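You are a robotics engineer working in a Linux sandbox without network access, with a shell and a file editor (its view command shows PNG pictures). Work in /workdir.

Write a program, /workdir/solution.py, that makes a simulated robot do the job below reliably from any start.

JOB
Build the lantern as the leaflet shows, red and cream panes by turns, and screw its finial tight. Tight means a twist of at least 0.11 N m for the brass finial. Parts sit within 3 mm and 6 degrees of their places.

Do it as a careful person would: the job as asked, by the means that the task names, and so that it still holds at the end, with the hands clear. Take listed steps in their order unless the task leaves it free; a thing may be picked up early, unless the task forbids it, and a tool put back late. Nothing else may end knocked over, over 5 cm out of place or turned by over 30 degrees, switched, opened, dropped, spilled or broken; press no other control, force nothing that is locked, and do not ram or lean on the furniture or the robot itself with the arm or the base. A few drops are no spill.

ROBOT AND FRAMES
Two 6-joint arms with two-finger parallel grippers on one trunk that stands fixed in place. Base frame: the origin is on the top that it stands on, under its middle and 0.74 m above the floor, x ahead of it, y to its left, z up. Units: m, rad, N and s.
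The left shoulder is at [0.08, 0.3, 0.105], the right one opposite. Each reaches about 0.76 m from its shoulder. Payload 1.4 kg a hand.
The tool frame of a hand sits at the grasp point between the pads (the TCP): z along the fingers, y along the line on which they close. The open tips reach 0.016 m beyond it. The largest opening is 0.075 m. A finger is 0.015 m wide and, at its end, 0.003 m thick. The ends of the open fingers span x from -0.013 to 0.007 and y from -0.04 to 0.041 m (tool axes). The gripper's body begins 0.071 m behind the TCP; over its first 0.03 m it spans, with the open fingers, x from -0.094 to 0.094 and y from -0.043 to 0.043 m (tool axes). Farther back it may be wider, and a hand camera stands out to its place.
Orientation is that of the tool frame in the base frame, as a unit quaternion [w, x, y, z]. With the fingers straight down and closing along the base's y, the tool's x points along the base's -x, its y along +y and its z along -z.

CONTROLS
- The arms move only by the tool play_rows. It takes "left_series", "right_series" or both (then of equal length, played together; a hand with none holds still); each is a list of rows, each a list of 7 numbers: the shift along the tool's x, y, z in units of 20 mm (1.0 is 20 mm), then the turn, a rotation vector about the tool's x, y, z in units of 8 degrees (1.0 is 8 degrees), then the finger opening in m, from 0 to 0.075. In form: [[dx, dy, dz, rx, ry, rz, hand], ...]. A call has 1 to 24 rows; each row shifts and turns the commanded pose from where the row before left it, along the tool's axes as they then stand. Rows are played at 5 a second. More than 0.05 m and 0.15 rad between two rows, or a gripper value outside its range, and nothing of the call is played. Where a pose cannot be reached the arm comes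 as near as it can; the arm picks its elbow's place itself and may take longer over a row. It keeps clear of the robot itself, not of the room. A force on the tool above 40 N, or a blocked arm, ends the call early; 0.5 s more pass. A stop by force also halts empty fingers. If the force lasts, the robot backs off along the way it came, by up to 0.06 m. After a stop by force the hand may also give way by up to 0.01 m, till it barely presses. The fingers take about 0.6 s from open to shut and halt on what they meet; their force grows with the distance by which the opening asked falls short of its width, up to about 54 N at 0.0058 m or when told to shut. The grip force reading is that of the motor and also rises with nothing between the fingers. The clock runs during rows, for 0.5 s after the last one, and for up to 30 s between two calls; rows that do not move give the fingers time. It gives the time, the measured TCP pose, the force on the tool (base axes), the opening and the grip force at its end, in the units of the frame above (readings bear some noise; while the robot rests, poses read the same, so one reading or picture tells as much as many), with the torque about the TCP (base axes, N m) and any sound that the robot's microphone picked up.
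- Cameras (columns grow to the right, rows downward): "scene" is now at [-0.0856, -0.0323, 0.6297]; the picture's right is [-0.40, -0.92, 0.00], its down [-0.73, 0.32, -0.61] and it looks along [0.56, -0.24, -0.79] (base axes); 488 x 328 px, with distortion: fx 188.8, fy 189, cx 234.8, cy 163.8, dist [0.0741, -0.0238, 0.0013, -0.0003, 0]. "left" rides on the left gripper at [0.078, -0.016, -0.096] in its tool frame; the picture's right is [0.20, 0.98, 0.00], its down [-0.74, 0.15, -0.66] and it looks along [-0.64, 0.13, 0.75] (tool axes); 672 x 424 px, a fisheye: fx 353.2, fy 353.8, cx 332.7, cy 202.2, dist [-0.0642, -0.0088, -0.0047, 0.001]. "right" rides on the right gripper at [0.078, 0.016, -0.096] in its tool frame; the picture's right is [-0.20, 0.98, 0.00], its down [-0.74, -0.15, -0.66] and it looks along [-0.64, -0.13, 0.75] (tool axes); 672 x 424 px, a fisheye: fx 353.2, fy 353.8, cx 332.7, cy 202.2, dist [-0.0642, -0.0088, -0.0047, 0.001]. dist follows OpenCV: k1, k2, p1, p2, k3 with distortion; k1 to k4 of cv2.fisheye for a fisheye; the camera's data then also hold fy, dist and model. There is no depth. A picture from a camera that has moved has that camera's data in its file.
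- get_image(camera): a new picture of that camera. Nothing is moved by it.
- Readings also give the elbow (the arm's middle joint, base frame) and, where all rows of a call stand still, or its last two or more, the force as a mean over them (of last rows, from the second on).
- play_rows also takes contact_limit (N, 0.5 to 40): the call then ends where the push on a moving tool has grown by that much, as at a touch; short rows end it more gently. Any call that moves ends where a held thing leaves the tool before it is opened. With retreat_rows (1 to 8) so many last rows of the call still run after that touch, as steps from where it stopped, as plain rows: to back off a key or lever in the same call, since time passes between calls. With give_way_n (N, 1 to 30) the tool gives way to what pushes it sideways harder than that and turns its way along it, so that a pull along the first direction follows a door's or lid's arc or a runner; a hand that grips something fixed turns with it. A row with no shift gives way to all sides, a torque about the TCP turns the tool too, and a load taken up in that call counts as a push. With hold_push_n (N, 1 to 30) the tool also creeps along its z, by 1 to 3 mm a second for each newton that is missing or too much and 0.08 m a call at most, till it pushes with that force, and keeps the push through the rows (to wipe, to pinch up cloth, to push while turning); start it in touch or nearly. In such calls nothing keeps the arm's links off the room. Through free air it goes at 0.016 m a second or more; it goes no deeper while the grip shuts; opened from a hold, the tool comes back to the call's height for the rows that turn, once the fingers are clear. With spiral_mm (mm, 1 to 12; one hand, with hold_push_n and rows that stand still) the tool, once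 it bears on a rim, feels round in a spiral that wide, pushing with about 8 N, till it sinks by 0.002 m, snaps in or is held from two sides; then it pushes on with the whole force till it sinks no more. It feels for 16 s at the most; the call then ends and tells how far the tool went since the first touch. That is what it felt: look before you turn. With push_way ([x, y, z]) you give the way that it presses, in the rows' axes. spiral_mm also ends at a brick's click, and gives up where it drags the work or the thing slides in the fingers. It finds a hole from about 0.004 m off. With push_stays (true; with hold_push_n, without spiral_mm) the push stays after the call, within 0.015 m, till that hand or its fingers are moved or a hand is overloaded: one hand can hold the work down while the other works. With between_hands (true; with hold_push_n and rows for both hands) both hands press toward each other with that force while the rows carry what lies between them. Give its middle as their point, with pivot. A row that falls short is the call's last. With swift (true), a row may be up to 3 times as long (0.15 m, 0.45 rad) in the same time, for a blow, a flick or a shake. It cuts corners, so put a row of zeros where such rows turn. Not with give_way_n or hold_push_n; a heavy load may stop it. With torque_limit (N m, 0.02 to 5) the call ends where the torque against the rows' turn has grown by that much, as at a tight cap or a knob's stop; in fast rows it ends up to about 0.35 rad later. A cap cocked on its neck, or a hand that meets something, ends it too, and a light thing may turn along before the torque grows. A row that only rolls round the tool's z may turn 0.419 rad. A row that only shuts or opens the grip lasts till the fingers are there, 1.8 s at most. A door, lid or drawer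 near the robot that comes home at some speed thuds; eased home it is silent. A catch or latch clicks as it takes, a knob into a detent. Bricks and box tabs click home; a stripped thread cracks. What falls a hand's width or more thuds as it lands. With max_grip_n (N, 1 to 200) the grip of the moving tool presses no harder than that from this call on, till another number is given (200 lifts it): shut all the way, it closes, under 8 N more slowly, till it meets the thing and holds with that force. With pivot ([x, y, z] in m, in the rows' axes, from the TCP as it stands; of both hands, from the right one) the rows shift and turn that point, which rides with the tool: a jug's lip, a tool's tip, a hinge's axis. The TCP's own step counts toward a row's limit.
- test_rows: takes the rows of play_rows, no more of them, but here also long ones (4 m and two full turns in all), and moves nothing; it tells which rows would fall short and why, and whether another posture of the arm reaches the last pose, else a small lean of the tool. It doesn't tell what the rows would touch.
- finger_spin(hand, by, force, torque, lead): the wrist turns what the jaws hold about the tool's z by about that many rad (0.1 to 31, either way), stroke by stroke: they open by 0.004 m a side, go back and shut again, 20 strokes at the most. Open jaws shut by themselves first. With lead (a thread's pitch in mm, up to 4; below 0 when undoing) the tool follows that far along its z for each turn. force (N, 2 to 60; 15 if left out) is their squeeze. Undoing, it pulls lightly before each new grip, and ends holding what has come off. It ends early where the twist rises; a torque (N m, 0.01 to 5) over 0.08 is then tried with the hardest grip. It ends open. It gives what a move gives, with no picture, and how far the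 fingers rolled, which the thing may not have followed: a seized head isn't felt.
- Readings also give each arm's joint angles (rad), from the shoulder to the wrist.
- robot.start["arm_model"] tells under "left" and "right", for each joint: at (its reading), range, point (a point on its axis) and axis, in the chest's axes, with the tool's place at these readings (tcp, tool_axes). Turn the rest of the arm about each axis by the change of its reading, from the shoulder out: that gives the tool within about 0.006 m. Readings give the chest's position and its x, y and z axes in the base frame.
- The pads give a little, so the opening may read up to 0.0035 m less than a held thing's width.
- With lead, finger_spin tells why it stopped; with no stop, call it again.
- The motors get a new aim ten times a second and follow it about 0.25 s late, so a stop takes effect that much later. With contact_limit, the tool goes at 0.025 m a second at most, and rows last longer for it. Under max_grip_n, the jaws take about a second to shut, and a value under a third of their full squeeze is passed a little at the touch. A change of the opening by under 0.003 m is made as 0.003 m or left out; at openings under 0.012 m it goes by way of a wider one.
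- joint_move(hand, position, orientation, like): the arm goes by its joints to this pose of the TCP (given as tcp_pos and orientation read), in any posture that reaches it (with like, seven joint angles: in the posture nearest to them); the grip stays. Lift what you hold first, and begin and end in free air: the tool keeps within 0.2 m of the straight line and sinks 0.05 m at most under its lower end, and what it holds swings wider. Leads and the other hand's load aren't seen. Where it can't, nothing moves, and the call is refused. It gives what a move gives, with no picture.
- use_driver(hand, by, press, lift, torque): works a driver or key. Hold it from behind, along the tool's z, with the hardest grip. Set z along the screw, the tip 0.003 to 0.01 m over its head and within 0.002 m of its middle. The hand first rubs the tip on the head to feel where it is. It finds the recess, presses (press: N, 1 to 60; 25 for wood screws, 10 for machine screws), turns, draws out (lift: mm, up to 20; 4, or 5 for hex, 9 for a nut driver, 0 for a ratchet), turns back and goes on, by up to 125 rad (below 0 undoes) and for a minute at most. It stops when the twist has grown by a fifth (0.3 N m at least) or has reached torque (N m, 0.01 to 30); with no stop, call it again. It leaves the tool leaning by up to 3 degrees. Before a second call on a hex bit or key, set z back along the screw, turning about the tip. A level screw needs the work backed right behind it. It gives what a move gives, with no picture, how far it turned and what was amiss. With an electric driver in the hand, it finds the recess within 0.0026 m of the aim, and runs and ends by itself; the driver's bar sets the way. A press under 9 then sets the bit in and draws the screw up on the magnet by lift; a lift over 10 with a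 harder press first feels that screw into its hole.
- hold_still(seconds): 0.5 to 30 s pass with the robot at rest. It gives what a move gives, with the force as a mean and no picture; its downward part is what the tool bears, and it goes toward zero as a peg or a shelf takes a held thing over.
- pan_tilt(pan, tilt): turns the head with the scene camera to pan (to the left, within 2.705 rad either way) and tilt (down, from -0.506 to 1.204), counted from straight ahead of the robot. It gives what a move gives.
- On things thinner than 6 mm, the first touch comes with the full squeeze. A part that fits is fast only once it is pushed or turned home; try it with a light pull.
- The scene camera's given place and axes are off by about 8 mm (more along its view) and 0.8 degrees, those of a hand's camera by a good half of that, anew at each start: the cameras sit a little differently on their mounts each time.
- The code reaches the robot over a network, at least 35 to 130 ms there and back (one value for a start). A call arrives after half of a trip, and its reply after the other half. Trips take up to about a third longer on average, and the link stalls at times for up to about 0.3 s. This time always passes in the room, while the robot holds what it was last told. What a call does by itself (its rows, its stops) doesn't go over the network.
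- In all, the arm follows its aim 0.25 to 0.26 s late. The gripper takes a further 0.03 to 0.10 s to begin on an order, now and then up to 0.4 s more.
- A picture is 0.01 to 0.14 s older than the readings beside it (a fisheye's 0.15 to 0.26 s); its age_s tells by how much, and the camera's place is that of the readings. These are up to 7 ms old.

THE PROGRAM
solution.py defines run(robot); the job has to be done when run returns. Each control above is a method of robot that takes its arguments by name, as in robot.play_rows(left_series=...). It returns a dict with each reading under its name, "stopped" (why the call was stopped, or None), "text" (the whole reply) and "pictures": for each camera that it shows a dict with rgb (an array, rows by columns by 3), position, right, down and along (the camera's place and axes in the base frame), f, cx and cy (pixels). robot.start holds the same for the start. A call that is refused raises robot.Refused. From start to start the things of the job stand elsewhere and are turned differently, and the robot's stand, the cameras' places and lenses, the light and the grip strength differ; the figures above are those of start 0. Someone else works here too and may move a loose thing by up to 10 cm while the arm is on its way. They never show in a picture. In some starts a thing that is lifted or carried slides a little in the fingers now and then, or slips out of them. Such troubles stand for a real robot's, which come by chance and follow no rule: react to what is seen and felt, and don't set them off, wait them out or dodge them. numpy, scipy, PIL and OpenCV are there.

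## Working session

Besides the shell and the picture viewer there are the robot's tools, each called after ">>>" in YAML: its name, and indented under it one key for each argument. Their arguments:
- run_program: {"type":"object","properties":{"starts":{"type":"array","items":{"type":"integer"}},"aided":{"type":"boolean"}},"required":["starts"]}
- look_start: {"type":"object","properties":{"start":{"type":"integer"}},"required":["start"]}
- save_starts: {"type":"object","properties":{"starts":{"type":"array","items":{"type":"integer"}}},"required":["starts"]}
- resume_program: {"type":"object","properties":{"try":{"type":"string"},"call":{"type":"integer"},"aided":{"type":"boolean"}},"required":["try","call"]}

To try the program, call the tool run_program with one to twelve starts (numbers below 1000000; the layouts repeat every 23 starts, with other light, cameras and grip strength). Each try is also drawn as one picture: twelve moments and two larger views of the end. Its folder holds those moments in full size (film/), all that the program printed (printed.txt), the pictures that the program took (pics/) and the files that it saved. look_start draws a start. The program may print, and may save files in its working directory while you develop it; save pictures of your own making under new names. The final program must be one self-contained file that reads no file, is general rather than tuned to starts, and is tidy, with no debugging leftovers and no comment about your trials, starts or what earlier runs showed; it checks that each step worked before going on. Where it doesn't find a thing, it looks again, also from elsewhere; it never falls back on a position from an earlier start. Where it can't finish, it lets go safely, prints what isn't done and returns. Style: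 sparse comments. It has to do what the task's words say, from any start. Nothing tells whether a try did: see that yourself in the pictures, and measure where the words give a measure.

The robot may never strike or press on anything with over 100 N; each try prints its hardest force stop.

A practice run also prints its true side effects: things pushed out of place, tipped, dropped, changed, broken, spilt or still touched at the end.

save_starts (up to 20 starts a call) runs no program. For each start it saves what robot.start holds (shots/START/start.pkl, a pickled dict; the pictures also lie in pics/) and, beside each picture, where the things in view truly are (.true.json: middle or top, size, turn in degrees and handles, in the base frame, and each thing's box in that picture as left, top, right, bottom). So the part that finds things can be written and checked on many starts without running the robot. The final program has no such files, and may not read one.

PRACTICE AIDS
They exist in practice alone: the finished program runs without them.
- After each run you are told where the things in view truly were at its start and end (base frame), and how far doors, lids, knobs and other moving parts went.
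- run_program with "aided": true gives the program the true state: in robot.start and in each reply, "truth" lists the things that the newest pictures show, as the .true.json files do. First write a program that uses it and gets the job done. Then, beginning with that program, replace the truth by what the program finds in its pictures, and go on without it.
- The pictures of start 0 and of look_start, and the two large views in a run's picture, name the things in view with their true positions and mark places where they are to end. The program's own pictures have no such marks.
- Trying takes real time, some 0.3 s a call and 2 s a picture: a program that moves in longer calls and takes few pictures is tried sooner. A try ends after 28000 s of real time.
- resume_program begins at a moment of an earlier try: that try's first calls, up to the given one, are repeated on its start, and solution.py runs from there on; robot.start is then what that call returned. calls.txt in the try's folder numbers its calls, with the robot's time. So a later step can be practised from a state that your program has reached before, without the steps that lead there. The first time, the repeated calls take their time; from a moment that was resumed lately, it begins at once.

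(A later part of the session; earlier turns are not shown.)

```bash
cd /workdir && cat src/b_vision.py src/c_models.py
```

```text
# ---------------------------------------------------------------- pictures

def ramp(x, low, high):
    return np.clip((x - low) / (high - low), 0, 1)


# By the log of red over green, the log of green over blue, and the brightness.
TINTS = {
    "wood": lambda u, v, b: ramp(u, 0.33, 0.47),
    "brass": lambda u, v, b: ramp(v - u, 0.25, 0.5) * ramp(b, 20, 35),
    "white": lambda u, v, b: ramp(u + v, 0.34, 0.24) * ramp(b, 45, 70),
    "red": lambda u, v, b: ramp(u - v, 0.55, 0.8),
}


class Picture:
    def __init__(self, data):
        self.rgb = np.asarray(data["rgb"], np.float32)
        self.soft = cv2.GaussianBlur(self.rgb, (0, 0), 0.6)
        u, _, v = np.linalg.svd(np.array([data["right"], data["down"], data["along"]], float).T)
        self.read = pose(data["position"], u @ v)
        self.pose = self.read
        self.f = np.array([data["f"], data.get("fy", data["f"])], float)
        self.c = np.array([data["cx"], data["cy"]], float)
        self.k = np.r_[np.asarray(data.get("dist", []), float), np.zeros(5)][:5]
        self.fisheye = data.get("model") == "fisheye"
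        self.size = np.array(self.rgb.shape[1::-1])
        self.blind = np.zeros(self.rgb.shape[:2], np.uint8)
        self.tints = {}

    def tint(self, name):
        """How much each pixel looks like a material, from 0 to 1."""
        if name not in self.tints:
            r, g, b = np.moveaxis(np.log(self.soft + 4), -1, 0)
            self.tints[name] = TINTS[name](r - g, g - b, self.soft.max(2)).astype(np.float32)
        return self.tints[name]

    def pixels(self, c):
        """Pixels of points given in the camera's axes."""
        k = self.k
        if self.fisheye:
            r = np.hypot(c[..., 0], c[..., 1]) + 1e-12
            t = np.minimum(np.arctan2(r, c[..., 2]), 1.35)
            s = t * t
            m = c[..., :2] * (t * (1 + s * (k[0] + s * (k[1] + s * (k[2] + s * k[3])))) / r)[..., None]
        else:
            x, y = (c[..., i] / np.maximum(c[..., 2], 1e-3) for i in (0, 1))
            s = np.minimum(x * x + y * y, 3.0)
            g = 1 + s * (k[0] + s * (k[1] + s * k[4]))
            m = np.stack([x * g + 2 * k[2] * x * y + k[3] * (s + 2 * x * x),
                          y * g + 2 * k[3] * x * y + k[2] * (s + 2 * y * y)], -1)
        return m * self.f + self.c

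    def project(self, points):
        return self.pixels(apply(inv(self.pose), points))

    def rays(self, uv):
        """Unit rays through pixels, in the camera's axes."""
        uv = np.asarray(uv, float)
        m = (uv - self.c) / self.f
        for _ in range(25):
            if self.fisheye:
                t = np.linalg.norm(m, axis=-1, keepdims=True)
                c = np.concatenate([unit(m) * np.sin(t), np.cos(t)], -1)
            else:
                c = unit(np.concatenate([m, np.ones_like(m[..., :1])], -1))
            m = m + 0.8 * (uv - self.pixels(c)) / self.f
        return c

    def on_level(self, uv, z):
        d = self.rays(uv) @ self.pose[:3, :3].T
        return self.pose[:3, 3] + d * ((z - self.pose[2, 3]) / np.minimum(d[..., 2], -1e-3))[..., None]

    def usable(self, uv, border=4):
        inside = ((uv > border) & (uv < self.size - 1 - border)).all(-1)
        if self.fisheye:
            inside &= np.linalg.norm(uv - self.c, axis=-1) < 0.49 * self.size[0]
        i = np.clip(np.rint(uv), 0, self.size - 1).astype(int)
        return inside & (self.blind[i[..., 1], i[..., 0]] == 0)

    def sample(self, uv, image=None):
        image = self.soft if image is None else image
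        m = np.ascontiguousarray(uv, np.float32).reshape(-1, 2)
        count = len(m)
        m = np.vstack([m, np.zeros((-count % 512 + 512, 2), np.float32)]).reshape(-1, 512, 2)
        out = cv2.remap(image, m, None, cv2.INTER_LINEAR, borderMode=cv2.BORDER_REPLICATE)
        return out.reshape((-1,) + image.shape[2:])[:count].reshape(uv.shape[:-1] + image.shape[2:])


# ---------------------------------------------------------------- models and their fit

# Colour steps across an edge, seen from its inner side to its outer side.
BRIGHTER = np.array([0.33, 0.33, 0.33])
GREENER = np.array([0.0, 1.0, 0.0])
BLUER = np.array([-0.5, 0.0, 1.3])
REDDER = np.array([1.5, -1.0, -0.5])
TO_BRASS = np.array([-0.1, 1.2, -0.6])
ANY = np.zeros(3)
OUTER, RING, HOLE, FOOT, HEAD, PIN, SILK, RIB = range(1, 9)


def marks_of(points, along, outward, step, tag):
    """Rows of point, direction, outer side, colour step and tag."""
    n = len(points)
    return np.hstack([np.broadcast_to(a, (n, 3)) for a in (points, along, outward, step)] + [np.full((n, 1), tag)])


def spaced(a, b, count):
    a, b = np.asarray(a, float), np.asarray(b, float)
    return a + (b - a) * (np.arange(count)[:, None] + 0.5) / count


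class Model:
    """Edges to look for, convex solids that hide them, and balls (x, y, z, radius) for its bulk."""

    def __init__(self):
        self.marks = np.zeros((0, 13))
        self.contours = []
        self.solids = []
        self.balls = np.zeros((0, 4))

    def line(self, a, b, outward, step, count, tag=0):
        self.marks = np.vstack([self.marks, marks_of(spaced(a, b, count), unit(np.subtract(b, a)), outward, step, tag)])

    def circle(self, centre, r, step, count, tag=0, outward=None):
        a = np.arange(count) * 2 * np.pi / count
        out = np.c_[np.cos(a), np.sin(a), 0 * a]
        rows = marks_of(np.asarray(centre) + r * out, np.cross(Z, out), out if outward is None else outward, step, tag)
        self.marks = np.vstack([self.marks, rows])

    def round(self, r0, z0, r1, z1, step, count, tag=0):
        """The outline of a cone or cylinder about the z axis."""
        r, z = spaced((r0, z0), (r1, z1), count).T
        slope = (r1 - r0) / (z1 - z0)

        def contour(eye):
            c = (r + slope * (eye[2] - z)) / max(length(eye[:2]), 1e-6)
            ok = np.tile(np.abs(c) < 0.95, 2)
            a = heading(eye) + np.outer([-1, 1], np.arccos(c.clip(-1, 1))).ravel()
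            out = np.c_[np.cos(a), np.sin(a), 0 * a]
            points = out * np.tile(r, 2)[:, None] + np.outer(np.tile(z, 2), Z)
            return marks_of(points, unit(Z + slope * out), out, step, tag)[ok]

        self.contours.append(contour)

    def rim(self, r, z, below, above, step, count, tag=0):
        """A round edge between faces with (r, z) normals, which counts where just one of them is seen."""
        a = np.arange(count) * 2 * np.pi / count
        out = np.c_[np.cos(a), np.sin(a), 0 * a]
        points, faces = out * r + z * Z, [out * n[0] + Z * n[1] for n in (below, above)]
        rows = marks_of(points, np.cross(Z, out), sum(faces), step, tag)
        self.contours.append(lambda eye: rows[np.prod([((eye - points) * n).sum(1) for n in faces], 0) < 0])

    def lathe(self, profile, step, spacing):
        """A solid turned about the z axis, from (r, z) points in mm that go up its side."""
        p = np.array([(0, profile[0][1])] + profile + [(0, profile[-1][1])]) * MM
        normals = unit(np.diff(p, axis=0)[:, ::-1] * [1, -1])
        for (r0, z0), (r1, z1), below, above in zip(p[1:], p[2:], normals, normals[1:]):
            if below[0] * above[1] - below[1] * above[0] > 0:
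                self.rim(r0, z0, below, above, step, 4 + int(r0 / 0.0004), OUTER)
            if z1 > z0:
                self.round(r0, z0, r1, z1, step, 1 + int((z1 - z0) / spacing), OUTER)
                self.prism((0, 0), r0, z0, r1, z1, 16 if max(r0, r1) > 0.005 else 8)

    def rod(self, a, b, r, step, count, tag=0):
        points, along = np.tile(spaced(a, b, count), (2, 1)), unit(np.subtract(b, a))
        sides = np.repeat([-1.0, 1.0], count)[:, None]

        def contour(eye):
            out = unit(np.cross(along, eye - points)) * sides
            return marks_of(points + r * out, along, out, step, tag)

        self.contours.append(contour)

    def crease(self, a, b, face, other, step, count, tag=0):
        """An edge between two faces, which counts where just one of them is seen."""
        rows = marks_of(spaced(a, b, count), unit(np.subtract(b, a)), np.add(face, other), step, tag)
        self.contours.append(lambda eye: rows[:count * int(np.dot(face, eye - a) * np.dot(other, eye - a) < 0)])

    def prism(self, centre, r0, z0, r1, z1, sides=12):
        a = (np.arange(sides) + 0.5) * 2 * np.pi / sides
        c = np.cos(np.pi / sides)

        def walls(r, slope):
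            n = np.c_[np.cos(a), np.sin(a), np.full(sides, -slope)]
            return np.c_[n, n[:, :2] @ np.asarray(centre)[:2] + r * c - slope * z0] / np.hypot(1, slope)

        slope = (r1 - r0) / (z1 - z0) * c
        bounds = [walls(max(r0, r1), 0.0)] * int(abs(slope) > 1)
        self.solids.append(np.vstack([walls(r0, slope), *bounds, [0, 0, 1, z1], [0, 0, -1, -z0]]))

    def box(self, low, high, t=np.eye(4)):
        self.solids.append(box_solid(low, high, t))

    def include(self, other, t):
        def contour(eye):
            m = other.seen_from(apply(inv(t), eye))
            return np.hstack([apply(t, m[:, :3]), m[:, 3:6] @ t[:3, :3].T, m[:, 6:9] @ t[:3, :3].T, m[:, 9:]])

        self.contours.append(contour)
        self.solids += [moved_solid(s, t) for s in other.solids]
        return self

    def seen_from(self, eye):
        return np.vstack([self.marks] + [contour(eye) for contour in self.contours])


def strung(a, b, count, radius=0.0):
    t = np.linspace(0, 1, count)[:, None]
    return np.c_[np.asarray(a) * (1 - t) + np.asarray(b) * t, np.full(count, radius)]


def moved_balls(balls, t):
    return np.c_[apply(t, balls[:, :3]), balls[:, 3]]


def box_solid(low, high, t=np.eye(4)):
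    return moved_solid(np.c_[np.vstack([np.eye(3), -np.eye(3)]), np.r_[high, -np.asarray(low)]], t)


def moved_solid(planes, t):
    n = planes[:, :3] @ t[:3, :3].T
    return np.c_[n, planes[:, 3] + n @ t[:3, 3]]


def hidden(points, eye, solids, grow=-0.0003):
    out = np.zeros(len(points), bool)
    d = eye - points
    for s in solids:
        k = d @ s[:, :3].T
        k[np.abs(k) < 1e-12] = 1e-12
        t = (s[:, 3] + grow - points @ s[:, :3].T) / k
        out |= np.where(k < 0, t, 0).max(1).clip(0) < np.where(k > 0, t, 1).min(1).clip(None, 1)
    return out


def find_edges(pic, uv, normal, step, reach):
    """For each mark the offset along its normal of the best colour step, and its strength."""
    s = np.arange(-reach - 1.5, reach + 1.51, 0.5)
    along = normal[:, ::-1] * [1, -1]
    grid = (uv[:, None, None] + normal[:, None, None] * s[None, :, None, None]
            + along[:, None, None] * np.array([-1.2, 0, 1.2])[None, None, :, None])
    v = pic.sample(grid).mean(2)
    rise = v[:, 4:] - v[:, :-4]
    signed = np.abs(step).sum(1) > 0
    g = np.where(signed[:, None], (rise * step[:, None]).sum(2), np.linalg.norm(rise, axis=2) * 0.6)
    s = s[2:-2]
    peak = np.zeros_like(g, bool)
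    peak[:, 1:-1] = (g[:, 1:-1] >= g[:, :-2]) & (g[:, 1:-1] > g[:, 2:])
    strength = g / (6 + 0.1 * v[:, 2:-2].mean(2))
    merit = np.where(peak, np.tanh(np.maximum(strength, 0) / 2.5) * np.exp(-0.5 * (s / (0.9 * reach)) ** 2), 0)
    k = merit.argmax(1).clip(1, len(s) - 2)
    i = np.arange(len(uv))
    a, b, c = g[i, k - 1], g[i, k], g[i, k + 1]
    fine = np.clip(0.5 * (a - c) / np.minimum(a - 2 * b + c, -1e-6), -0.5, 0.5)
    return s[k] + 0.5 * fine, np.where(merit[i, k] > 0, strength[i, k], 0)


class Fit:
    """A model's pose in the base frame, with what the edges tell about it (own axes)."""

    def __init__(self, t, info, pull, match, seen, marks, hits):
        self.pose, self.info, self.pull = t, info, pull
        self.match, self.seen = match, seen
        self.marks, self.hits = marks, hits

    def share(self, tag):
        mine = self.marks[:, 12] == tag
        return float(self.hits[mine].mean()) if mine.sum() >= 3 else 0.0


def outline(pic, model, t, others=()):
    """The marks of a model that a picture should show."""
    to_cam = inv(pic.pose) @ t
    eye = inv(to_cam)[:3, 3]
    marks = model.seen_from(eye)
    marks = marks[pic.usable(pic.pixels(apply(to_cam, marks[:, :3])))]
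    marks = marks[~hidden(marks[:, :3], eye, model.solids)]
    beside = marks[:, :3] + 0.0004 * unit(marks[:, 6:9])
    behind = beside + 0.004 * unit(beside - eye)
    if OUTER in marks[:, 12]:
        marks = marks[(marks[:, 12] != OUTER) | ~hidden(behind, 2 * beside - eye, model.solids, 0.0)]
    if len(others) and len(marks):
        marks = marks[~hidden(apply(t, marks[:, :3]), pic.pose[:3, 3], others, 0.0015)]
    return marks


def edge_rows(pic, marks, t, reach):
    to_cam = inv(pic.pose) @ t
    r = to_cam[:3, :3]
    c = apply(to_cam, marks[:, :3])
    uv = pic.pixels(c)
    slope = np.stack([(pic.pixels(c + 1e-5 * r[:, i]) - uv) / 1e-5 for i in range(3)], -1)
    normal = unit(np.einsum("nij,nj->ni", slope, marks[:, 3:6]))[:, ::-1] * [1, -1]
    side = np.einsum("ni,nij,nj->n", normal, slope, marks[:, 6:9])
    normal = normal * np.where(side < 0, -1, 1)[:, None]
    offset, strength = find_edges(pic, uv, normal, marks[:, 9:12], reach)
    g = np.einsum("ni,nij->nj", normal, slope)
    return np.hstack([g, np.cross(marks[:, :3], g)]), offset, strength


def fit(pics, model, guess, spread, reaches=(4, 3, 2, 2, 1.5), others=(), start=None):
    """Fits a model to the edges in pictures; spread is the guess's 6 x 6 covariance or deviations."""
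    pics = pics if isinstance(pics, (list, tuple)) else [pics]
    spread = np.asarray(spread, float)
    prior = np.linalg.inv(spread if spread.ndim == 2 else np.diag(spread ** 2 + 1e-14))
    t = guess if start is None else start
    for n, reach in enumerate(reaches):
        if n % 2 == 0:
            marks = [outline(p, model, t, others) for p in pics]
        rows = [edge_rows(p, m, t, reach) for p, m in zip(pics, marks) if len(m)]
        if not rows:
            return Fit(t, np.zeros((6, 6)), np.zeros(6), 0.0, 0, np.zeros((0, 13)), np.zeros(0, bool))
        jac, offset, strength = (np.concatenate(a) for a in zip(*rows))
        trust = np.clip((strength - 0.35) / 1.2, 0, 1) / 0.6 ** 2
        d = np.zeros(6)
        for scale in np.geomspace(reach, max(0.5, 0.25 * reach), 5):
            w = trust / (1 + ((offset - jac @ d) / scale) ** 2) ** 2
            info = jac.T @ (jac * w[:, None])
            d = np.linalg.solve(info + prior, jac.T @ (w * offset) + prior @ gap(t, guess))
        t = nudged(t, d)
    miss = offset - jac @ d
    hits = (np.abs(miss) < 0.8) & (strength > 0.6)
    return Fit(t, info, jac.T @ (w * miss), float(hits.mean()), len(hits), np.vstack(marks), hits)


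def sweep(pic, model, poses, blur=2.0, others=(), around=None):
    """How well the model's edges meet the picture's at each of many nearby poses."""
    around = poses[len(poses) // 2] if around is None else around
    marks = outline(pic, model, around, others)
    if len(marks) < 8:
        return np.zeros(len(poses))
    marks = marks[::max(1, len(marks) // 160)]
    image = cv2.GaussianBlur(pic.rgb, (0, 0), blur * 0.6)
    to_cam = inv(pic.pose)
    base = apply(to_cam @ around, marks[:, :3])
    r = (to_cam @ around)[:3, :3]
    uv = pic.pixels(base)
    normal = unit(pic.pixels(base + 1e-5 * marks[:, 3:6] @ r.T) - uv)[:, ::-1] * [1, -1]
    side = ((pic.pixels(base + 1e-5 * marks[:, 6:9] @ r.T) - uv) * normal).sum(1)
    normal = normal * np.where(side < 0, -blur, blur)[:, None] * 0.75
    t = to_cam @ np.asarray(poses)
    uv = pic.pixels(np.einsum("kij,nj->kni", t[:, :3, :3], marks[:, :3]) + t[:, None, :3, 3])
    a, b = pic.sample(uv - normal, image), pic.sample(uv + normal, image)
    signed = np.abs(marks[:, 9:12]).sum(1) > 0
    g = np.where(signed, ((b - a) * marks[:, 9:12]).sum(2), 0.4 * np.linalg.norm(b - a, axis=2))
    return (np.tanh(g / (12 + 0.1 * (a + b).mean(2))) * pic.usable(uv)).mean(1)


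def spread_at(frame, deviations, t):
    """The root of the covariance of pose t, where it is uncertain along and about another frame's axes."""
    r, p = (inv(t) @ frame)[:3, :3], (inv(t) @ frame)[:3, 3]
    return np.block([[r, skew(p) @ r], [0 * r, r]]) * deviations


def hunt(pic, model, guess, frame, deviations, others=(), count=2500):
    """Fits a model that may be far from its guess, by deviations along and about a frame's axes."""
    rng, in_frame, around = np.random.default_rng(0), inv(frame) @ guess, guess
    kept = np.zeros((1, 6))
    for blur, noise in ((9, 1.2), (7, 0.5), (5, 0.25), (3.5, 0.12), (2.5, 0.06)):
        tries = np.vstack([kept, kept[np.arange(count) % len(kept)] + noise * rng.normal(size=(count, 6))])
        moves = np.tile(np.eye(4), (len(tries), 1, 1))
        moves[:, :3, 3] = (tries * deviations)[:, :3]
        moves[:, :3, :3] = Rotation.from_rotvec((tries * deviations)[:, 3:]).as_matrix()
        poses = frame @ moves @ in_frame
        order = np.argsort(0.002 * (tries ** 2).sum(1) - sweep(pic, model, poses, blur, others, around))
        kept, around = tries[order[:40]], poses[order[0]]
    root = spread_at(frame, deviations, around)
    fits = [fit(pic, model, poses[k], root @ root.T / 9, (6, 5, 4, 3, 2, 2, 1.5), others) for k in order[:30:10]]
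    return max(fits, key=lambda f: f.match)


# ---------------------------------------------------------------- the parts

BASE_R, SOCKET_R, SOCKET_TOP, FLOOR, RING_TOP = 0.0919, 0.072, 0.031, 0.019, 0.028
SLOT_R = SOCKET_R * np.cos(30 * DEG)
POST_LENGTH, CANDLE_TOP, FINIAL_R = 0.146, 0.0455, 0.0125
ROOF_Z, HUB_R, HUB_TOP, STUD_TOP = 0.153, 0.0148, 0.058, 0.068
PANE = np.array([0.005, 0.052, 0.132])


def socket_place(k):
    return flat(0, 0, k * 60 * DEG) @ pose((SOCKET_R, 0, FLOOR))


def slot_place(k):
    """x points outwards, through the pane."""
    return flat(0, 0, (k * 60 + 30) * DEG) @ pose((SLOT_R, 0, FLOOR))


def corners(r, count):
    return np.array([r * bearing(2 * np.pi * k / count)[:2] for k in range(count)])


def hexagon_balls(r, z, radius):
    c = np.c_[corners(r, 6), np.full(6, z)]
    return np.vstack([strung(c[k - 1], c[k], 2 + int(r / 0.012), radius)[1:] for k in range(6)])


def make_base():
    m = Model()
    m.balls = np.vstack([hexagon_balls(BASE_R - 0.003, 0.004, 0.004), hexagon_balls(0.079, 0.022, 0.007)])
    m.circle((0, 0, RING_TOP), 0.0192, TO_BRASS, 36, RING)
    m.circle((0, 0, RING_TOP), 0.0231, -TO_BRASS, 36, RING)
    m.prism((0, 0), BASE_R, 0, BASE_R, 0.007, 6)
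    m.prism((0, 0), 0.086, 0, 0.086, FLOOR, 6)
    for k in range(6):
        c = socket_place(k)[:3, 3] * [1, 1, 0]
        m.circle(c + SOCKET_TOP * Z, 0.0040, BRIGHTER, 12, HOLE)
        m.circle(c + SOCKET_TOP * Z, 0.009, ANY, 14)
        m.prism(c, 0.009, 0, 0.009, SOCKET_TOP)
        t = slot_place(k)
        top = SOCKET_TOP - FLOOR - 0.0002
        for s in (-1, 1):
            ends = np.array([[0, -0.025, top], [0, 0.025, top]])
            m.line(*apply(t, ends + X * s * 0.003), t[:3, 0] * s, BRIGHTER, 7)
            m.line(*apply(t, ends + X * s * 0.00625), t[:3, 0] * s, ANY, 6)
            m.box((s * 0.0046 - 0.0016, -0.027, 0), (s * 0.0046 + 0.0016, 0.027, top), t)
        a, b = bearing(k * 60 * DEG), bearing((k + 1) * 60 * DEG)
        for r, z, step in ((BASE_R, 0.0008, GREENER), (BASE_R, 0.007, ANY), (0.0865, FLOOR, ANY)):
            m.line(a * r + z * Z, b * r + z * Z, t[:3, 0] - (z < 0.001) * Z, step, 8)
    return m


# A finger in the tool's axes: z, then the x of its slanted edge and its thickness.
FINGER = np.array([[0.016, -0.005, 0.0027], [0.007, -0.0115, 0.0047], [-0.0105, -0.028, 0.008],
                   [-0.023, -0.040, 0.013], [-0.036, -0.062, 0.019], [-0.056, -0.094, 0.027],
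                   [-0.066, -0.094, 0.027]])
FINGER_BACK = 0.007


def finger_corners(opening, s):
    return np.array([[[x, s * (opening / 2 + y), z] for x in (FINGER_BACK, edge) for y in (0, thick)]
                     for z, edge, thick in FINGER])


def blind_out_hand(pic, tool, opening, margin):
    """Marks the pixels that the hand itself covers."""
    parts = [np.array([[x, y, -0.06] for x in np.linspace(-0.094, 0.012, 6) for y in np.linspace(-0.07, 0.07, 9)]
                      + [[0.012, y, -0.1] for y in np.linspace(-0.07, 0.07, 9)])]
    for s in (-1, 1):
        c = finger_corners(opening, s)
        parts += [np.vstack(pair) for pair in zip(c, c[1:])]
    pic.blind[:] = 0
    for points in parts:
        cv2.fillConvexPoly(pic.blind, cv2.convexHull(np.rint(pic.project(apply(tool, points))).astype(np.int32)), 1)
    pic.blind = cv2.dilate(pic.blind, cv2.getStructuringElement(cv2.MORPH_ELLIPSE, (2 * margin + 1,) * 2))


def make_fingers(opening):
    m = Model()
    for s in (-1, 1):
        c = finger_corners(opening, s)
        for i, count in ((0, 5), (1, 8), (2, 5), (3, 5)):
            m.line(c[i, 1], c[i + 1, 1], s * Y, ANY, count)
        m.line(c[0, 0], c[0, 1], Z, ANY, 3)
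        for i, count in ((0, 4), (1, 8)):
            m.line(c[i, 2], c[i + 1, 2], -s * Y, ANY, count)
    return m


def make_post():
    m = Model()
    half = [(1.75, 0), (3.85, 4), (3.85, 12), (6.3, 12)]
    m.lathe(half + [(r, 146 - z) for r, z in half[::-1]], GREENER, 0.005)
    for end, s, tag in ((0.0, 1, FOOT), (POST_LENGTH, -1, HEAD)):
        m.circle((0, 0, end + s * 0.0174), 0.00645, -TO_BRASS, 20, tag, -s * Z)
        m.circle((0, 0, end + s * 0.02075), 0.00645, -TO_BRASS, 20, tag, s * Z)
    m.balls = np.vstack([strung(0.018 * Z, 0.128 * Z, 14, 0.0065), strung(0.004 * Z, 0.142 * Z, 24, 0.004)])
    return m


def make_pane(to_silk=None):
    m = Model()
    x, y, z, frame = PANE[0] / 2, PANE[1] / 2, PANE[2], 0.004
    m.box((-x, -y, 0), (x, y, z))
    for s, w in itertools.product((-1, 1), repeat=2):
        end = z * (w > 0)
        m.crease((s * x, w * y, 0), (s * x, w * y, z), s * X, w * Y, GREENER, 16)
        m.crease((s * x, -y, end), (s * x, y, end), s * X, w * Z, GREENER, 10)
        m.crease((-x, s * y, end), (x, s * y, end), s * Y, w * Z, GREENER, 4)
        if to_silk is not None:
            inner, end = y - frame, end - w * frame
            m.line((s * x, w * inner, frame), (s * x, w * inner, z - frame), -w * Y, to_silk, 16, SILK)
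            m.line((s * x, -inner, end), (s * x, inner, end), -w * Z, to_silk, 10, SILK)
    m.balls = np.vstack([strung((0, w, x), (0, w, z - x), 13, x) for w in np.linspace(x - y, y - x, 6)])
    return m


def make_candle():
    m = Model()
    m.lathe([(19, 0), (19, CANDLE_TOP / MM)], ANY, 0.005)
    m.circle((0, 0, CANDLE_TOP), 0.019, -Z, 36, RING)
    m.round(0.0043, 0.0523, 0.001, 0.066, BLUER, 4, PIN)
    m.rim(0.0043, 0.0523, (1, -0.4), (1, 0.25), BLUER, 12, PIN)
    m.prism((0, 0), 0.0035, CANDLE_TOP, 0.002, 0.066, 6)
    m.balls = np.vstack([strung((*p, 0.002), (*p, CANDLE_TOP - 0.002), 4, 0.002) for p in corners(0.017, 12)]
                        + [[0, 0, 0.06, 0.006]])
    return m


def make_roof():
    m = Model()
    under, eave = 0.013, 0.017
    ribs = [(0.024, 0.037), (0.0483, 0.0259), (0.085, 0.0187)]
    m.prism((0, 0), BASE_R, under, BASE_R, eave, 6)
    m.prism((0, 0), BASE_R - 0.001, eave, 0.0483, 0.025, 6)
    m.prism((0, 0), 0.0483, 0.025, 0.024, 0.036, 6)
    m.prism((0, 0), HUB_R, under, HUB_R, HUB_TOP, 16)
    m.prism((0, 0), 0.0017, HUB_TOP, 0.0017, STUD_TOP, 6)
    m.circle((0, 0, HUB_TOP), HUB_R, ANY, 28, RING)
    m.circle((0, 0, 0.0361), HUB_R, BRIGHTER, 20)
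    m.round(HUB_R, 0.0361, HUB_R, HUB_TOP, BRIGHTER, 5)
    m.round(0.0021, HUB_TOP, 0.0021, STUD_TOP, -TO_BRASS, 4, PIN)
    for k in range(6):
        a, b, out = bearing(k * 60 * DEG), bearing((k + 1) * 60 * DEG), bearing((k * 60 + 30) * DEG)
        for (r0, z0), (r1, z1) in zip(ribs, ribs[1:]):
            m.rod(a * r0 + z0 * Z, a * r1 + z1 * Z, 0.00086, -TO_BRASS, 6, RIB)
        m.crease(a * BASE_R + eave * Z, b * BASE_R + eave * Z, out, Z + 0.2 * out, GREENER, 12)
        m.crease(a * BASE_R + under * Z, b * BASE_R + under * Z, out, -Z, GREENER, 12)
        m.prism(a * SOCKET_R, 0.009, 0, 0.009, under, 6)
        m.box((-0.005, -0.03, 0), (0.005, 0.03, under), shifted(slot_place(k), -Z * FLOOR))
    m.balls = np.vstack([hexagon_balls(BASE_R - 0.002, 0.015, 0.003), hexagon_balls(SOCKET_R + 0.002, 0.007, 0.007),
                         hexagon_balls(0.05, 0.02, 0.007), hexagon_balls(0.025, 0.025, 0.012)])
    return m


def make_finial():
    m = Model()
    m.lathe([(12.7, 0), (12.7, 12), (9, 12), (11.6, 17.5), (11.9, 20.5), (6, 27.5), (7.2, 31.2), (0.5, 41.5)], BLUER, 0.003)
    m.circle((0, 0, 0), 0.0031, BRIGHTER, 10, HOLE)
    m.balls = np.array([(*p, 0.002, 0.002) for p in corners(0.0107, 10)] + [(0, 0, 0.02, 0.012), (0, 0, 0.035, 0.006)])
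    return m


def make_rack(model, places, half):
    m = Model()
    for t in places:
        m.include(model, t)
    m.box(np.multiply(half, [-1, -1, 0]), half)
    return m


BASE, POST, CANDLE, ROOF, FINIAL = make_base(), make_post(), make_candle(), make_roof(), make_finial()
RED, CREAM = make_pane(REDDER), make_pane(GREENER)
POST_PLACES = [pose((x, y, 0.002)) for x in (-0.023, 0.023) for y in (-0.046, 0, 0.046)]
PANE_PLACES = [pose(((k - 2.5) * 0.045, 0, 0.003)) for k in range(6)]
POST_RACK = make_rack(POST, POST_PLACES, (0.039, 0.065, 0.014))
PANE_RACK = make_rack(make_pane(), PANE_PLACES, (0.128, 0.036, 0.015))
```

```bash
cd /workdir && cat src/d_arm.py src/e_find.py
```

```text
# ---------------------------------------------------------------- the arm

class Trouble(Exception):
    """A step did not come off."""


CAMERA = {"right": pose((0.0783, 0.0162, -0.0965), rot([-0.5155, -0.632, 1.6894])),
          "left": pose((0.0783, -0.0162, -0.0965), rot([-0.5994, -0.4882, 1.3036]))}

# What differs from the readings, with its usual value and its spread.
OFFSETS, MOUNT, STAND, BACKLASH, SAG = slice(0, 6), slice(6, 12), slice(12, 15), slice(15, 21), slice(21, 25)
USUAL = np.r_[np.zeros(15), np.array([0.12, 0.05, 0.02, 0.05, 0.07, 0.12, 1.3, -1.4, 4.7, 3.8]) * DEG]
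SPREAD = np.r_[0.05 * DEG, [2.5 * DEG] * 5, [5 * MM] * 3, [0.7 * DEG] * 3, 2 * MM, [1.2 * DEG] * 2,
               [0.06 * DEG] * 6, [0.8 * DEG] * 4]
STIFFNESS = np.array([80.0, 80.0, 80.0, 10.0, 10.0, 10.0])
SHAKE = np.r_[[0.6 * MM] * 3, [0.14 * DEG] * 3]
OPEN = 0.075


def jacobian(side, q, point=None):
    t, points, axes = chain(side, q)
    return np.vstack([np.cross(axes, (t[:3, 3] if point is None else point) - points).T, axes.T])


def leeway(q):
    """How far motor angles stay within their ranges; a stretched elbow leaves the wrist less pitch."""
    bend = max(q[2] - 14 * DEG, 0.1)
    return min((q - JOINT_RANGE[:, 0]).min(), (JOINT_RANGE[:, 1] - q).min(), JOINT_RANGE[3, 1] - 0.028 / bend - q[3])


class Arm:
    """One arm, with the difference between its motors' readings and its true pose."""

    def __init__(self, robot, side):
        self.robot, self.side = robot, side
        self.errors, self.origin, self.doubt = USUAL.copy(), np.eye(4), 0.04
        self.slack = np.zeros(6)
        self.q = None
        self.read(robot.start)
        self.aim = None
        self.opening, self.load = OPEN, 0.0

    def read(self, reply):
        get = lambda name: np.array(reply[f"{self.side}_{name}"], float)
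        self.pass_through(get("joint angles")[[0, 1, 3, 4, 5, 6]])
        self.reply = reply
        self.force, self.torque = get("contact_force"), get("torque")
        self.width = float(get("gripper_width"))

    def pass_through(self, q):
        if self.q is not None:
            self.slack = np.clip(self.slack - (q - self.q) / (0.15 * DEG), -1, 1)
        self.q = q

    def links(self, q, slack=0.0, errors=None, levers=None):
        errors = self.errors if errors is None else errors
        levers = jacobian(self.side, q)[2] if levers is None else levers
        return q + errors[OFFSETS] + errors[BACKLASH] * slack - np.r_[0, errors[SAG], 0] * levers

    def stand(self, errors=None):
        z, roll, pitch = (self.errors if errors is None else errors)[STAND]
        return self.origin @ pose(Z * z, rot([roll, pitch, 0.0]))

    def tool_at(self, q, slack=0.0, errors=None, levers=None):
        return self.stand(errors) @ forward(self.side, self.links(q, slack, errors, levers))

    def mount(self, errors=None):
        return nudged(CAMERA[self.side], (self.errors if errors is None else errors)[MOUNT])

    @property
    def tool(self):
        return self.tool_at(self.q, self.slack)

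    def motors(self, tool):
        """Motor angles for a true tool pose, and how far they stay within their ranges."""
        links, room = inverse(self.side, inv(self.stand()) @ tool)
        q = 2 * links - self.links(links)
        return q, min(room + 0.1, leeway(q))

    def bulk(self):
        """Boxes around the arm's links and its hand."""
        t, p, _ = chain(self.side, self.links(self.q))
        t, p, spread = self.stand() @ t, apply(self.stand(), p), self.width / 2 + 0.027
        boxes = [((-0.094, -0.045, -0.2), (0.102, 0.045, -0.06), t), ((-0.094, -spread, -0.06), (0.007, spread, -0.03), t),
                 ((-0.05, 0.011 - spread, -0.03), (0.007, spread - 0.011, 0.016), t)]
        boxes += [((-0.04, -0.04, -0.04), (0.04, 0.04, length(b - a) + 0.04), pose(a, rot(swing(Z, b - a))))
                  for a, b in zip(p[1:], p[2:5])]
        return [box_solid(np.subtract(low, self.doubt), np.add(high, self.doubt), t) for low, high, t in boxes]

    def picture(self, margin=4):
        pic = Picture(self.robot.get_image(camera=self.side)["pictures"][self.side])
        pic.q, pic.slack, pic.width = self.q, self.slack, self.width
        self.place(pic, margin)
        return pic

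    def place(self, pic, margin=4):
        pic.tool = self.tool_at(pic.q, pic.slack)
        pic.pose = pic.tool @ self.mount()
        blind_out_hand(pic, pic.tool, pic.width, margin)

    def friction(self, q):
        """How far each command lies from its joint at ease, and how far beyond that it must go to move it."""
        levers = jacobian(self.side, q)[2]
        return (levers * (np.array([0, 0.5, 0.9, 0, 3.7, 0]) * DEG + self.load / STIFFNESS),
                np.maximum([0.36, 0.35, 0.95, 0.8, 0.66, 0.8], np.abs(levers) * [0, 3.7, 0, 7.5, 0, 0]) * DEG)

    def sync(self):
        """Makes the commanded pose known again."""
        q = np.clip(self.q + self.friction(self.q)[0], JOINT_RANGE[:, 0] + 0.01, JOINT_RANGE[:, 1] - 0.01)
        t = forward(self.side, q)
        x, y, z, w = Rotation.from_matrix(t[:3, :3]).as_quat()
        self.read(self.robot.joint_move(hand=self.side, position=t[:3, 3].tolist(), orientation=[w, x, y, z],
                                        like=np.insert(q, 2, 0.0).tolist()))
        self.aim = q

    def play(self, aims, pace=1.0, rest=3, **options):
        """Leads the command through motor angles, in rows as long as the pace allows."""
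        if self.aim is None:
            self.sync()
        rows, q, last = [], self.aim, forward(self.side, self.aim)
        for aim in aims:
            aim = np.clip(aim, JOINT_RANGE[:, 0] + 0.002, JOINT_RANGE[:, 1] - 0.002)
            marks = [forward(self.side, q + (aim - q) * k / 4) for k in range(5)]
            steps = np.array([gap(a, b) for a, b in zip(marks, marks[1:])]) * 4
            count = int(np.ceil(max(np.linalg.norm(steps[:, :3], axis=1).max() / 0.04,
                                    np.linalg.norm(steps[:, 3:], axis=1).max() / 0.135, 1e-6) / pace))
            for k in range(count):
                t = forward(self.side, q + (aim - q) * (k + 1) / count)
                d = gap(last, t)
                rows.append([*(d[:3] / 0.02), *(d[3:] / (8 * DEG)), self.opening])
                last = t
            q = aim
        rows += [[0.0] * 6 + [self.opening]] * rest
        self.aim = q
        for k in range(0, len(rows), 24):
            series = {f"{self.side}_series": [[float(v) for v in row] for row in rows[k:k + 24]]}
            self.read(self.robot.play_rows(**series, **options))
            if self.reply["stopped"] or "out of reach" in self.reply["text"]:
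                self.aim = None
                return False
        return True

    def lead(self, path):
        """Commands that make the sticky joints follow motor angles."""
        aims, last, side = [], self.q, np.zeros(6)
        for q in path:
            moves = np.abs(q - last) > 0.08 * DEG
            side = np.where(moves, np.sign(q - last), side)
            last = np.where(moves, q, last)
            ease, band = self.friction(q)
            aims.append(q + ease + side * band)
        return aims

    def follow(self, path, pace=1.0, **options):
        if self.aim is None:
            self.sync()
        aims = self.lead(path)
        for q in path[:-1]:
            self.pass_through(q)
        return self.play(aims, pace, **options)

    def slide(self, tool, step=0.01, **options):
        """Goes to a tool pose in a straight line."""
        return self.follow([self.motors(t)[0] for t in between(self.tool, tool, step)], **options)

    def inch(self, step):
        """Urges some joints on by a little, and leaves the others at ease."""
        if self.aim is None:
            self.sync()
        ease, band = self.friction(self.q)
        way = np.sign(step)
        lag = np.maximum((self.aim - self.q - ease) * way, 0.72 * band)
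        return self.play([self.q + ease + way * (lag + 0.05 * DEG) + 0.7 * step], rest=0)

    def settle(self, tool, near=0.25 * DEG, tries=8):
        """Brings each joint near its angle for a tool pose."""
        goal = inverse(self.side, inv(self.stand()) @ tool)[0]
        for _ in range(tries):
            miss = goal - self.links(self.q, self.slack)
            miss[np.abs(miss) < near * np.array([0.6, 1.4, 1.6, 1, 1, 1])] = 0
            if not miss.any() or not self.inch(miss):
                return

    def arc(self, place):
        """The way that the shoulder alone moves a place, for each metre of height."""
        way = jacobian(self.side, self.q, place)[:3, 1]
        return way / min(way[2], -0.08) * [1, 1, 0] + Z

    def steer(self, tip, goal, near, tries=14):
        """Brings a point of the tool near a goal: across the fingers, along them, and in height."""
        across = unit(self.tool[:3, 1] * [1, 1, 0])
        axes = np.array([across, np.cross(Z, across)])
        axes = np.vstack([axes - np.outer(axes @ self.arc(goal), Z), Z]) / np.asarray(near)[:, None]
        joints, last = [0, 1, 3], 0.0
        for _ in range(tries):
            place = apply(self.tool, tip)
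            miss = axes @ (goal - place)
            if max(length(miss[:2]), abs(miss[2])) < 1:
                return True
            levers = axes @ jacobian(self.side, self.q, place)[:3]
            if last * np.linalg.solve(levers[:, joints], miss)[2] < 0:
                joints[2] = 5 - joints[2]
            wanted = np.linalg.solve(levers[:, joints], miss)
            step = np.zeros(6)
            step[joints] = wanted * (np.linalg.norm(levers[:, joints] * wanted, axis=0) > 0.55)
            last = step[joints[2]] or last
            if not self.inch(step):
                break
        return False

    def lower(self, tip, height):
        """Lets a point of the tool down lightly by the shoulder alone; false where something bears it first."""
        stalls = 0
        while apply(self.tool, tip)[2] > height:
            before = apply(self.tool, tip)[2]
            ease, band = self.friction(self.q)
            ease[1] += 1.45 * band[1] + (0.15 + 0.15 * stalls) * DEG
            moved = self.play([self.q + ease], rest=0) and before - apply(self.tool, tip)[2] > 0.0004
            stalls = 0 if moved else stalls + 1
            if stalls == 2:
                return False
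        return True

    def relax(self):
        self.play([self.q + self.friction(self.q)[0]], rest=0)

    def grip(self, opening, **options):
        self.opening = opening
        self.play([], **options)
        return self.width


def between(a, b, step):
    d = gap(a, b)
    count = int(np.ceil(max(length(d[:3]), 0.15 * length(d[3:]), 1e-6) / step))
    return [nudged(a, d * (k + 1) / count) for k in range(count)]


def calibrate(arm, sightings, fingers):
    """Fits the arm's errors to lists of (picture, fit), one for each thing that lies flat on the table."""
    sights = [(k, p, jacobian(arm.side, p.q)[2], inv(p.pose) @ same_turn(f.pose, seen[0][1].pose),
               np.linalg.inv(np.linalg.cholesky(np.linalg.inv(f.info / 4 + np.eye(6)) + np.diag(SHAKE ** 2))))
              for k, seen in enumerate(sightings) for p, f in seen]
    count = len(USUAL)

    def misses(x):
        errors, places = x[:count], [flat(*v) for v in x[count:].reshape(-1, 3)]
        mount = arm.mount(errors)
        rows = [weight @ gap(inv(arm.tool_at(p.q, p.slack, errors, levers) @ mount) @ places[k], seen)
                for k, p, levers, seen, weight in sights]
        rows = [r / (1 + r @ r / 16) ** 0.25 for r in rows]
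        rows += [gap(mount, seen) / np.r_[[1.0 * MM] * 3, [0.6 * DEG] * 3] for seen in fingers]
        return np.concatenate(rows + [(errors - USUAL) / SPREAD])

    places = [np.r_[seen[0][1].pose[:2, 3], heading(seen[0][1].pose[:3, 0])] for seen in sightings]
    x = least_squares(misses, np.concatenate([arm.errors] + places), ftol=1e-3,
                      x_scale=np.r_[SPREAD, np.full(3 * len(places), 0.02)]).x
    arm.errors, arm.doubt = x[:count], 0.0
    return [flat(*v) for v in x[count:].reshape(-1, 3)]


# ---------------------------------------------------------------- finding the parts

def spot_base(pic):
    """Finds the base by the wood inside its ring, in a picture whose pose may be degrees off."""
    eye, best = pic.pose[:3, 3], None
    _, _, stats, centres = cv2.connectedComponentsWithStats(
        ((pic.tint("wood") > 0.9) & (pic.blind == 0)).astype(np.uint8), connectivity=4)
    for centre, (_, _, w, h, area) in zip(centres[1:], stats[1:]):
        p = pic.on_level(centre, RING_TOP)
        size = max(w, h) / pic.f[0] * length(p - eye)
        if not 0.027 < size < 0.052 or area < 0.65 * w * h or min(w, h) < 12:
            continue
        poses = [flat(0, 0, yaw) @ pose(-Z * RING_TOP) for yaw in np.arange(0, 60, 3) * DEG]
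        poses = [shifted(t, eye + (p - eye) * k) for k in np.arange(0.85, 1.16, 0.025) for t in poses]
        scores = np.concatenate([sweep(pic, BASE, poses[k::20], 3.0) for k in range(20)])
        k = int(scores.argmax())
        guess = poses[k % 13 * 20 + k // 13]
        f = fit(pic, BASE, guess, [0.012] * 3 + [0.06] * 3, (8, 6, 5, 4, 3, 3, 2, 2, 1.5))
        if f.seen > 150 and f.match > 0.6 and (best is None or f.match > best.match):
            best = f
    return best


def same_turn(t, like, period=60 * DEG):
    """The pose of a symmetric part, numbered the way that is nearest to another."""
    d = heading((inv(like) @ t)[:3, 0])
    return t @ flat(0, 0, wrap(d, period) - d)


def camera_on_hand(pics):
    """The camera's pose in the tool's axes, as the fingers in pictures of the open hand show it."""
    views = []
    for pic in pics:
        view = copy.copy(pic)
        view.pose, view.blind = inv(pic.tool) @ pic.pose, np.zeros_like(pic.blind)
        views.append(view)
    model = make_fingers(pics[0].width)
    steps = np.arange(-15, 15.1, 1.5) * MM
    poses = [pose(views[0].pose[:3, :3] @ (a, b, c)) for a in steps for b in steps for c in (-0.01, 0, 0.01)]
    start = poses[int(sum(sweep(v, model, poses, 3.0, around=np.eye(4)) for v in views).argmax())]
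    f = fit(views, model, np.eye(4), [0.006] * 3 + [0.012] * 3, (8, 6, 5, 4, 3, 2, 2), start=start)
    return [inv(f.pose) @ views[0].pose] if f.match > 0.4 else []


class TableMap:
    """What pictures say about the materials at each place over the table."""
    STEP, LOW, SIZE = 0.003, np.array([-0.08, -0.8]), (260, 370)

    def __init__(self, pics):
        self.pics, self.levels = pics, {}
        self.grid = np.stack(np.meshgrid(*map(np.arange, self.SIZE), indexing="ij"), -1) * self.STEP + self.LOW

    def level(self, tint, z):
        if (tint, z) not in self.levels:
            points = np.dstack([self.grid, np.full(self.SIZE, z)]).astype(np.float32)
            total, weight = np.zeros(self.SIZE), np.full(self.SIZE, 0.5)
            for pic in self.pics:
                uv = pic.project(points)
                w = pic.usable(uv) / (((points - pic.pose[:3, 3]) ** 2).sum(-1) + 0.02)
                total += w * pic.sample(uv, pic.tint(tint))
                weight += w
            self.levels[tint, z] = (total / weight).astype(np.float32)
        return self.levels[tint, z]

    def mean(self, image, offsets):
        """At each place, the image's mean over points that lie so far from it."""
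        cells = np.rint(np.asarray(offsets)[:, :2] / self.STEP).astype(int)
        reach = np.abs(cells).max()
        kernel = np.zeros((2 * reach + 1,) * 2, np.float32)
        np.add.at(kernel, tuple((cells + reach).T), 1 / len(cells))
        return cv2.filter2D(image, -1, kernel, borderType=cv2.BORDER_CONSTANT)

    def spot(self, tint, z, inner, outer):
        image = self.level(tint, z)
        return self.mean(image, hoops(0, inner)) - self.mean(image, hoops(outer, outer + 0.012))

    def peaks(self, score, count, spacing, taken=(), least=0.1):
        score = np.where(np.linalg.norm(self.grid - shoulder("right")[:2], axis=-1) < 0.55, score, -1)
        for place, radius in taken:
            score[np.linalg.norm(self.grid - place[:2], axis=-1) < radius] = -1
        for _ in range(count):
            cell = np.unravel_index(score.argmax(), score.shape)
            if score[cell] < least:
                return
            yield self.grid[cell], cell
            score[np.linalg.norm(self.grid - self.grid[cell], axis=-1) < spacing] = -1

    def pattern(self, layers, count):
        """The best flat poses for (image, points, weight) layers that are the same after a half turn."""
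        yaws = np.arange(-90, 90, 3) * DEG
        scores = np.array([sum(w * self.mean(image, points @ rot(Z * yaw)[:2, :2].T) for image, points, w in layers)
                           for yaw in yaws])
        return [flat(*p, yaws[scores[(slice(None),) + cell].argmax()])
                for p, cell in self.peaks(scores.max(0), count, 0.02)]


def hoops(inner, outer):
    return np.array([r * bearing(a)[:2] for r in np.linspace(inner, outer, 5)
                     for a in np.linspace(0, 2 * np.pi, 1 + int(r / 0.0006), endpoint=False)])


def clearest(pics, model, t, others, count):
    merit = [len(outline(p, model, t, others)) / (0.15 + length(p.pose[:3, 3] - t[:3, 3])) for p in pics]
    return [pics[k] for k in np.argsort(merit)[::-1][:count] if merit[k] > 0]


def confirm(pics, model, guesses, spread, others=(), least=40, views=3, reach=2):
    """Fits a model in the clearest pictures, each from the best of some guesses; the best fit comes first."""
    found, steps = [], np.arange(-reach, reach + 1) * 0.0027
    shifts = np.array([pose((x, y, 0)) for x in steps for y in steps])
    for pic in clearest(pics, model, guesses[0], others, views):
        scores = [sweep(pic, model, shifts @ t, 2.5, others) for t in guesses]
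        k, n = np.unravel_index(np.argmax(scores), np.shape(scores))
        f = fit(pic, model, shifts[n] @ guesses[k], spread, (5, 4, 3, 3, 2, 2, 1.5), others)
        if f.seen >= least:
            found.append((pic, f))
    return sorted(found, key=lambda s: -s[1].match * min(1.0, s[1].seen / (2.0 * least)))


def best_of(candidates, enough, least, views=2):
    """The first candidate that surely fits, or else the one that fits best."""
    best, most = None, least
    for found in candidates:
        merit = np.mean([f.match for _, f in found[:views]] + [least] * (len(found) < views))
        if found and merit > most:
            best, most = found[0][1].pose, merit
        if most > enough:
            break
    return best


ON_TABLE = np.r_[8 * MM, 8 * MM, 2 * MM, 0.5 * DEG, 0.5 * DEG, 5 * DEG]
ON_ITS_SIDE = np.r_[2 * MM, 8 * MM, 8 * MM, 12 * DEG, 1.5 * DEG, 1 * DEG]


def find_hexagon(table, model, others, taken):
    score = table.spot("wood", 0.02, 0.072, 0.105)
    return best_of((confirm(table.pics, model, [flat(*p, yaw * DEG) for yaw in range(0, 60, 4)], ON_TABLE, others, 100)
                    for p, _ in table.peaks(score, 6, 0.015, taken, 0.3)), 0.72, 0.55)


def find_candle(table, others, taken):
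    score = table.spot("white", CANDLE_TOP, 0.017, 0.026) + table.spot("brass", 0.054, 0.004, 0.01)
    return best_of((confirm(table.pics, CANDLE, [flat(*p)], ON_TABLE, others, 35, reach=3)
                    for p, _ in table.peaks(score, 8, 0.02, taken)), 0.75, 0.55)


def lying(place, yaw, radius, middle):
    """The pose of a round part on its side; its x points down."""
    return flat(*place[:2], yaw, radius) @ pose(r=rot(Y * 90 * DEG)) @ pose(-Z * middle)


def find_finial(table, others, taken):
    def poses(p):
        yield [lying(p, yaw * DEG, FINIAL_R, 0.014) for yaw in range(0, 360, 15)], ON_ITS_SIDE
        yield [flat(*p)], ON_TABLE

    score = table.spot("brass", 0.013, 0.009, 0.027)
    return best_of((confirm(table.pics, FINIAL, guesses, spread, others, 22, reach=5)
                    for p, _ in table.peaks(score, 10, 0.025, taken) for guesses, spread in poses(p)), 0.8, 0.62)


def find_post_rack(table):
    wood = sum(table.level("wood", z) for z in (0.06, 0.09, 0.12)) / 3
    layers = [(wood, np.vstack([t[:2, 3] + hoops(inner, outer) for t in POST_PLACES]), weight)
              for inner, outer, weight in ((0, 0.004, 1), (0.014, 0.022, -1))]
    return best_of((confirm(table.pics, POST_RACK, [t], ON_TABLE, (), 100) for t in table.pattern(layers, 4)), 0.6, 0.4)


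def find_pane_rack(table):
    def bars(dx, ys):
        return np.array([t[:2, 3] + (x, y) for t in PANE_PLACES for x in dx for y in ys])

    across = np.linspace(-0.024, 0.024, 17)
    wood, top = sum(table.level("wood", z) for z in (0.06, 0.09, 0.12)) / 3, table.level("wood", 0.132)
    layers = [(wood, bars([0], [-0.024, 0.024]), 1), (top, bars([0], across), 1),
              (top, bars([-0.02, 0.02], across), -1), (wood, bars([0], [-0.038, 0.038]), -1)]
    guesses = [t @ pose(X * dx) for t in table.pattern(layers, 1) for dx in (0, -0.045, 0.045)]
    return best_of((confirm(table.pics, PANE_RACK, [t], ON_TABLE, (), 100, 5) for t in guesses), 1.0, 0.3, 5)


def redness(pics, t, others):
    """How much of a pane's silk looks red."""
    shares = []
    for pic in pics:
        eye = apply(inv(t), pic.pose[:3, 3])
        points = apply(t, [[np.sign(eye[0]) * PANE[0] / 2, y, z] for y in (-0.012, 0, 0.012)
                           for z in np.linspace(0.03, 0.12, 10)])
        uv = pic.project(points)
        ok = pic.usable(uv) & ~hidden(points, pic.pose[:3, 3], others, 0.004)
        if abs(eye[0]) > 0.2 * length(eye - 0.1 * Z):
            shares += list(pic.sample(uv, pic.tint("red"))[ok])
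    return float(np.mean(shares)) if len(shares) > 5 else np.nan
```

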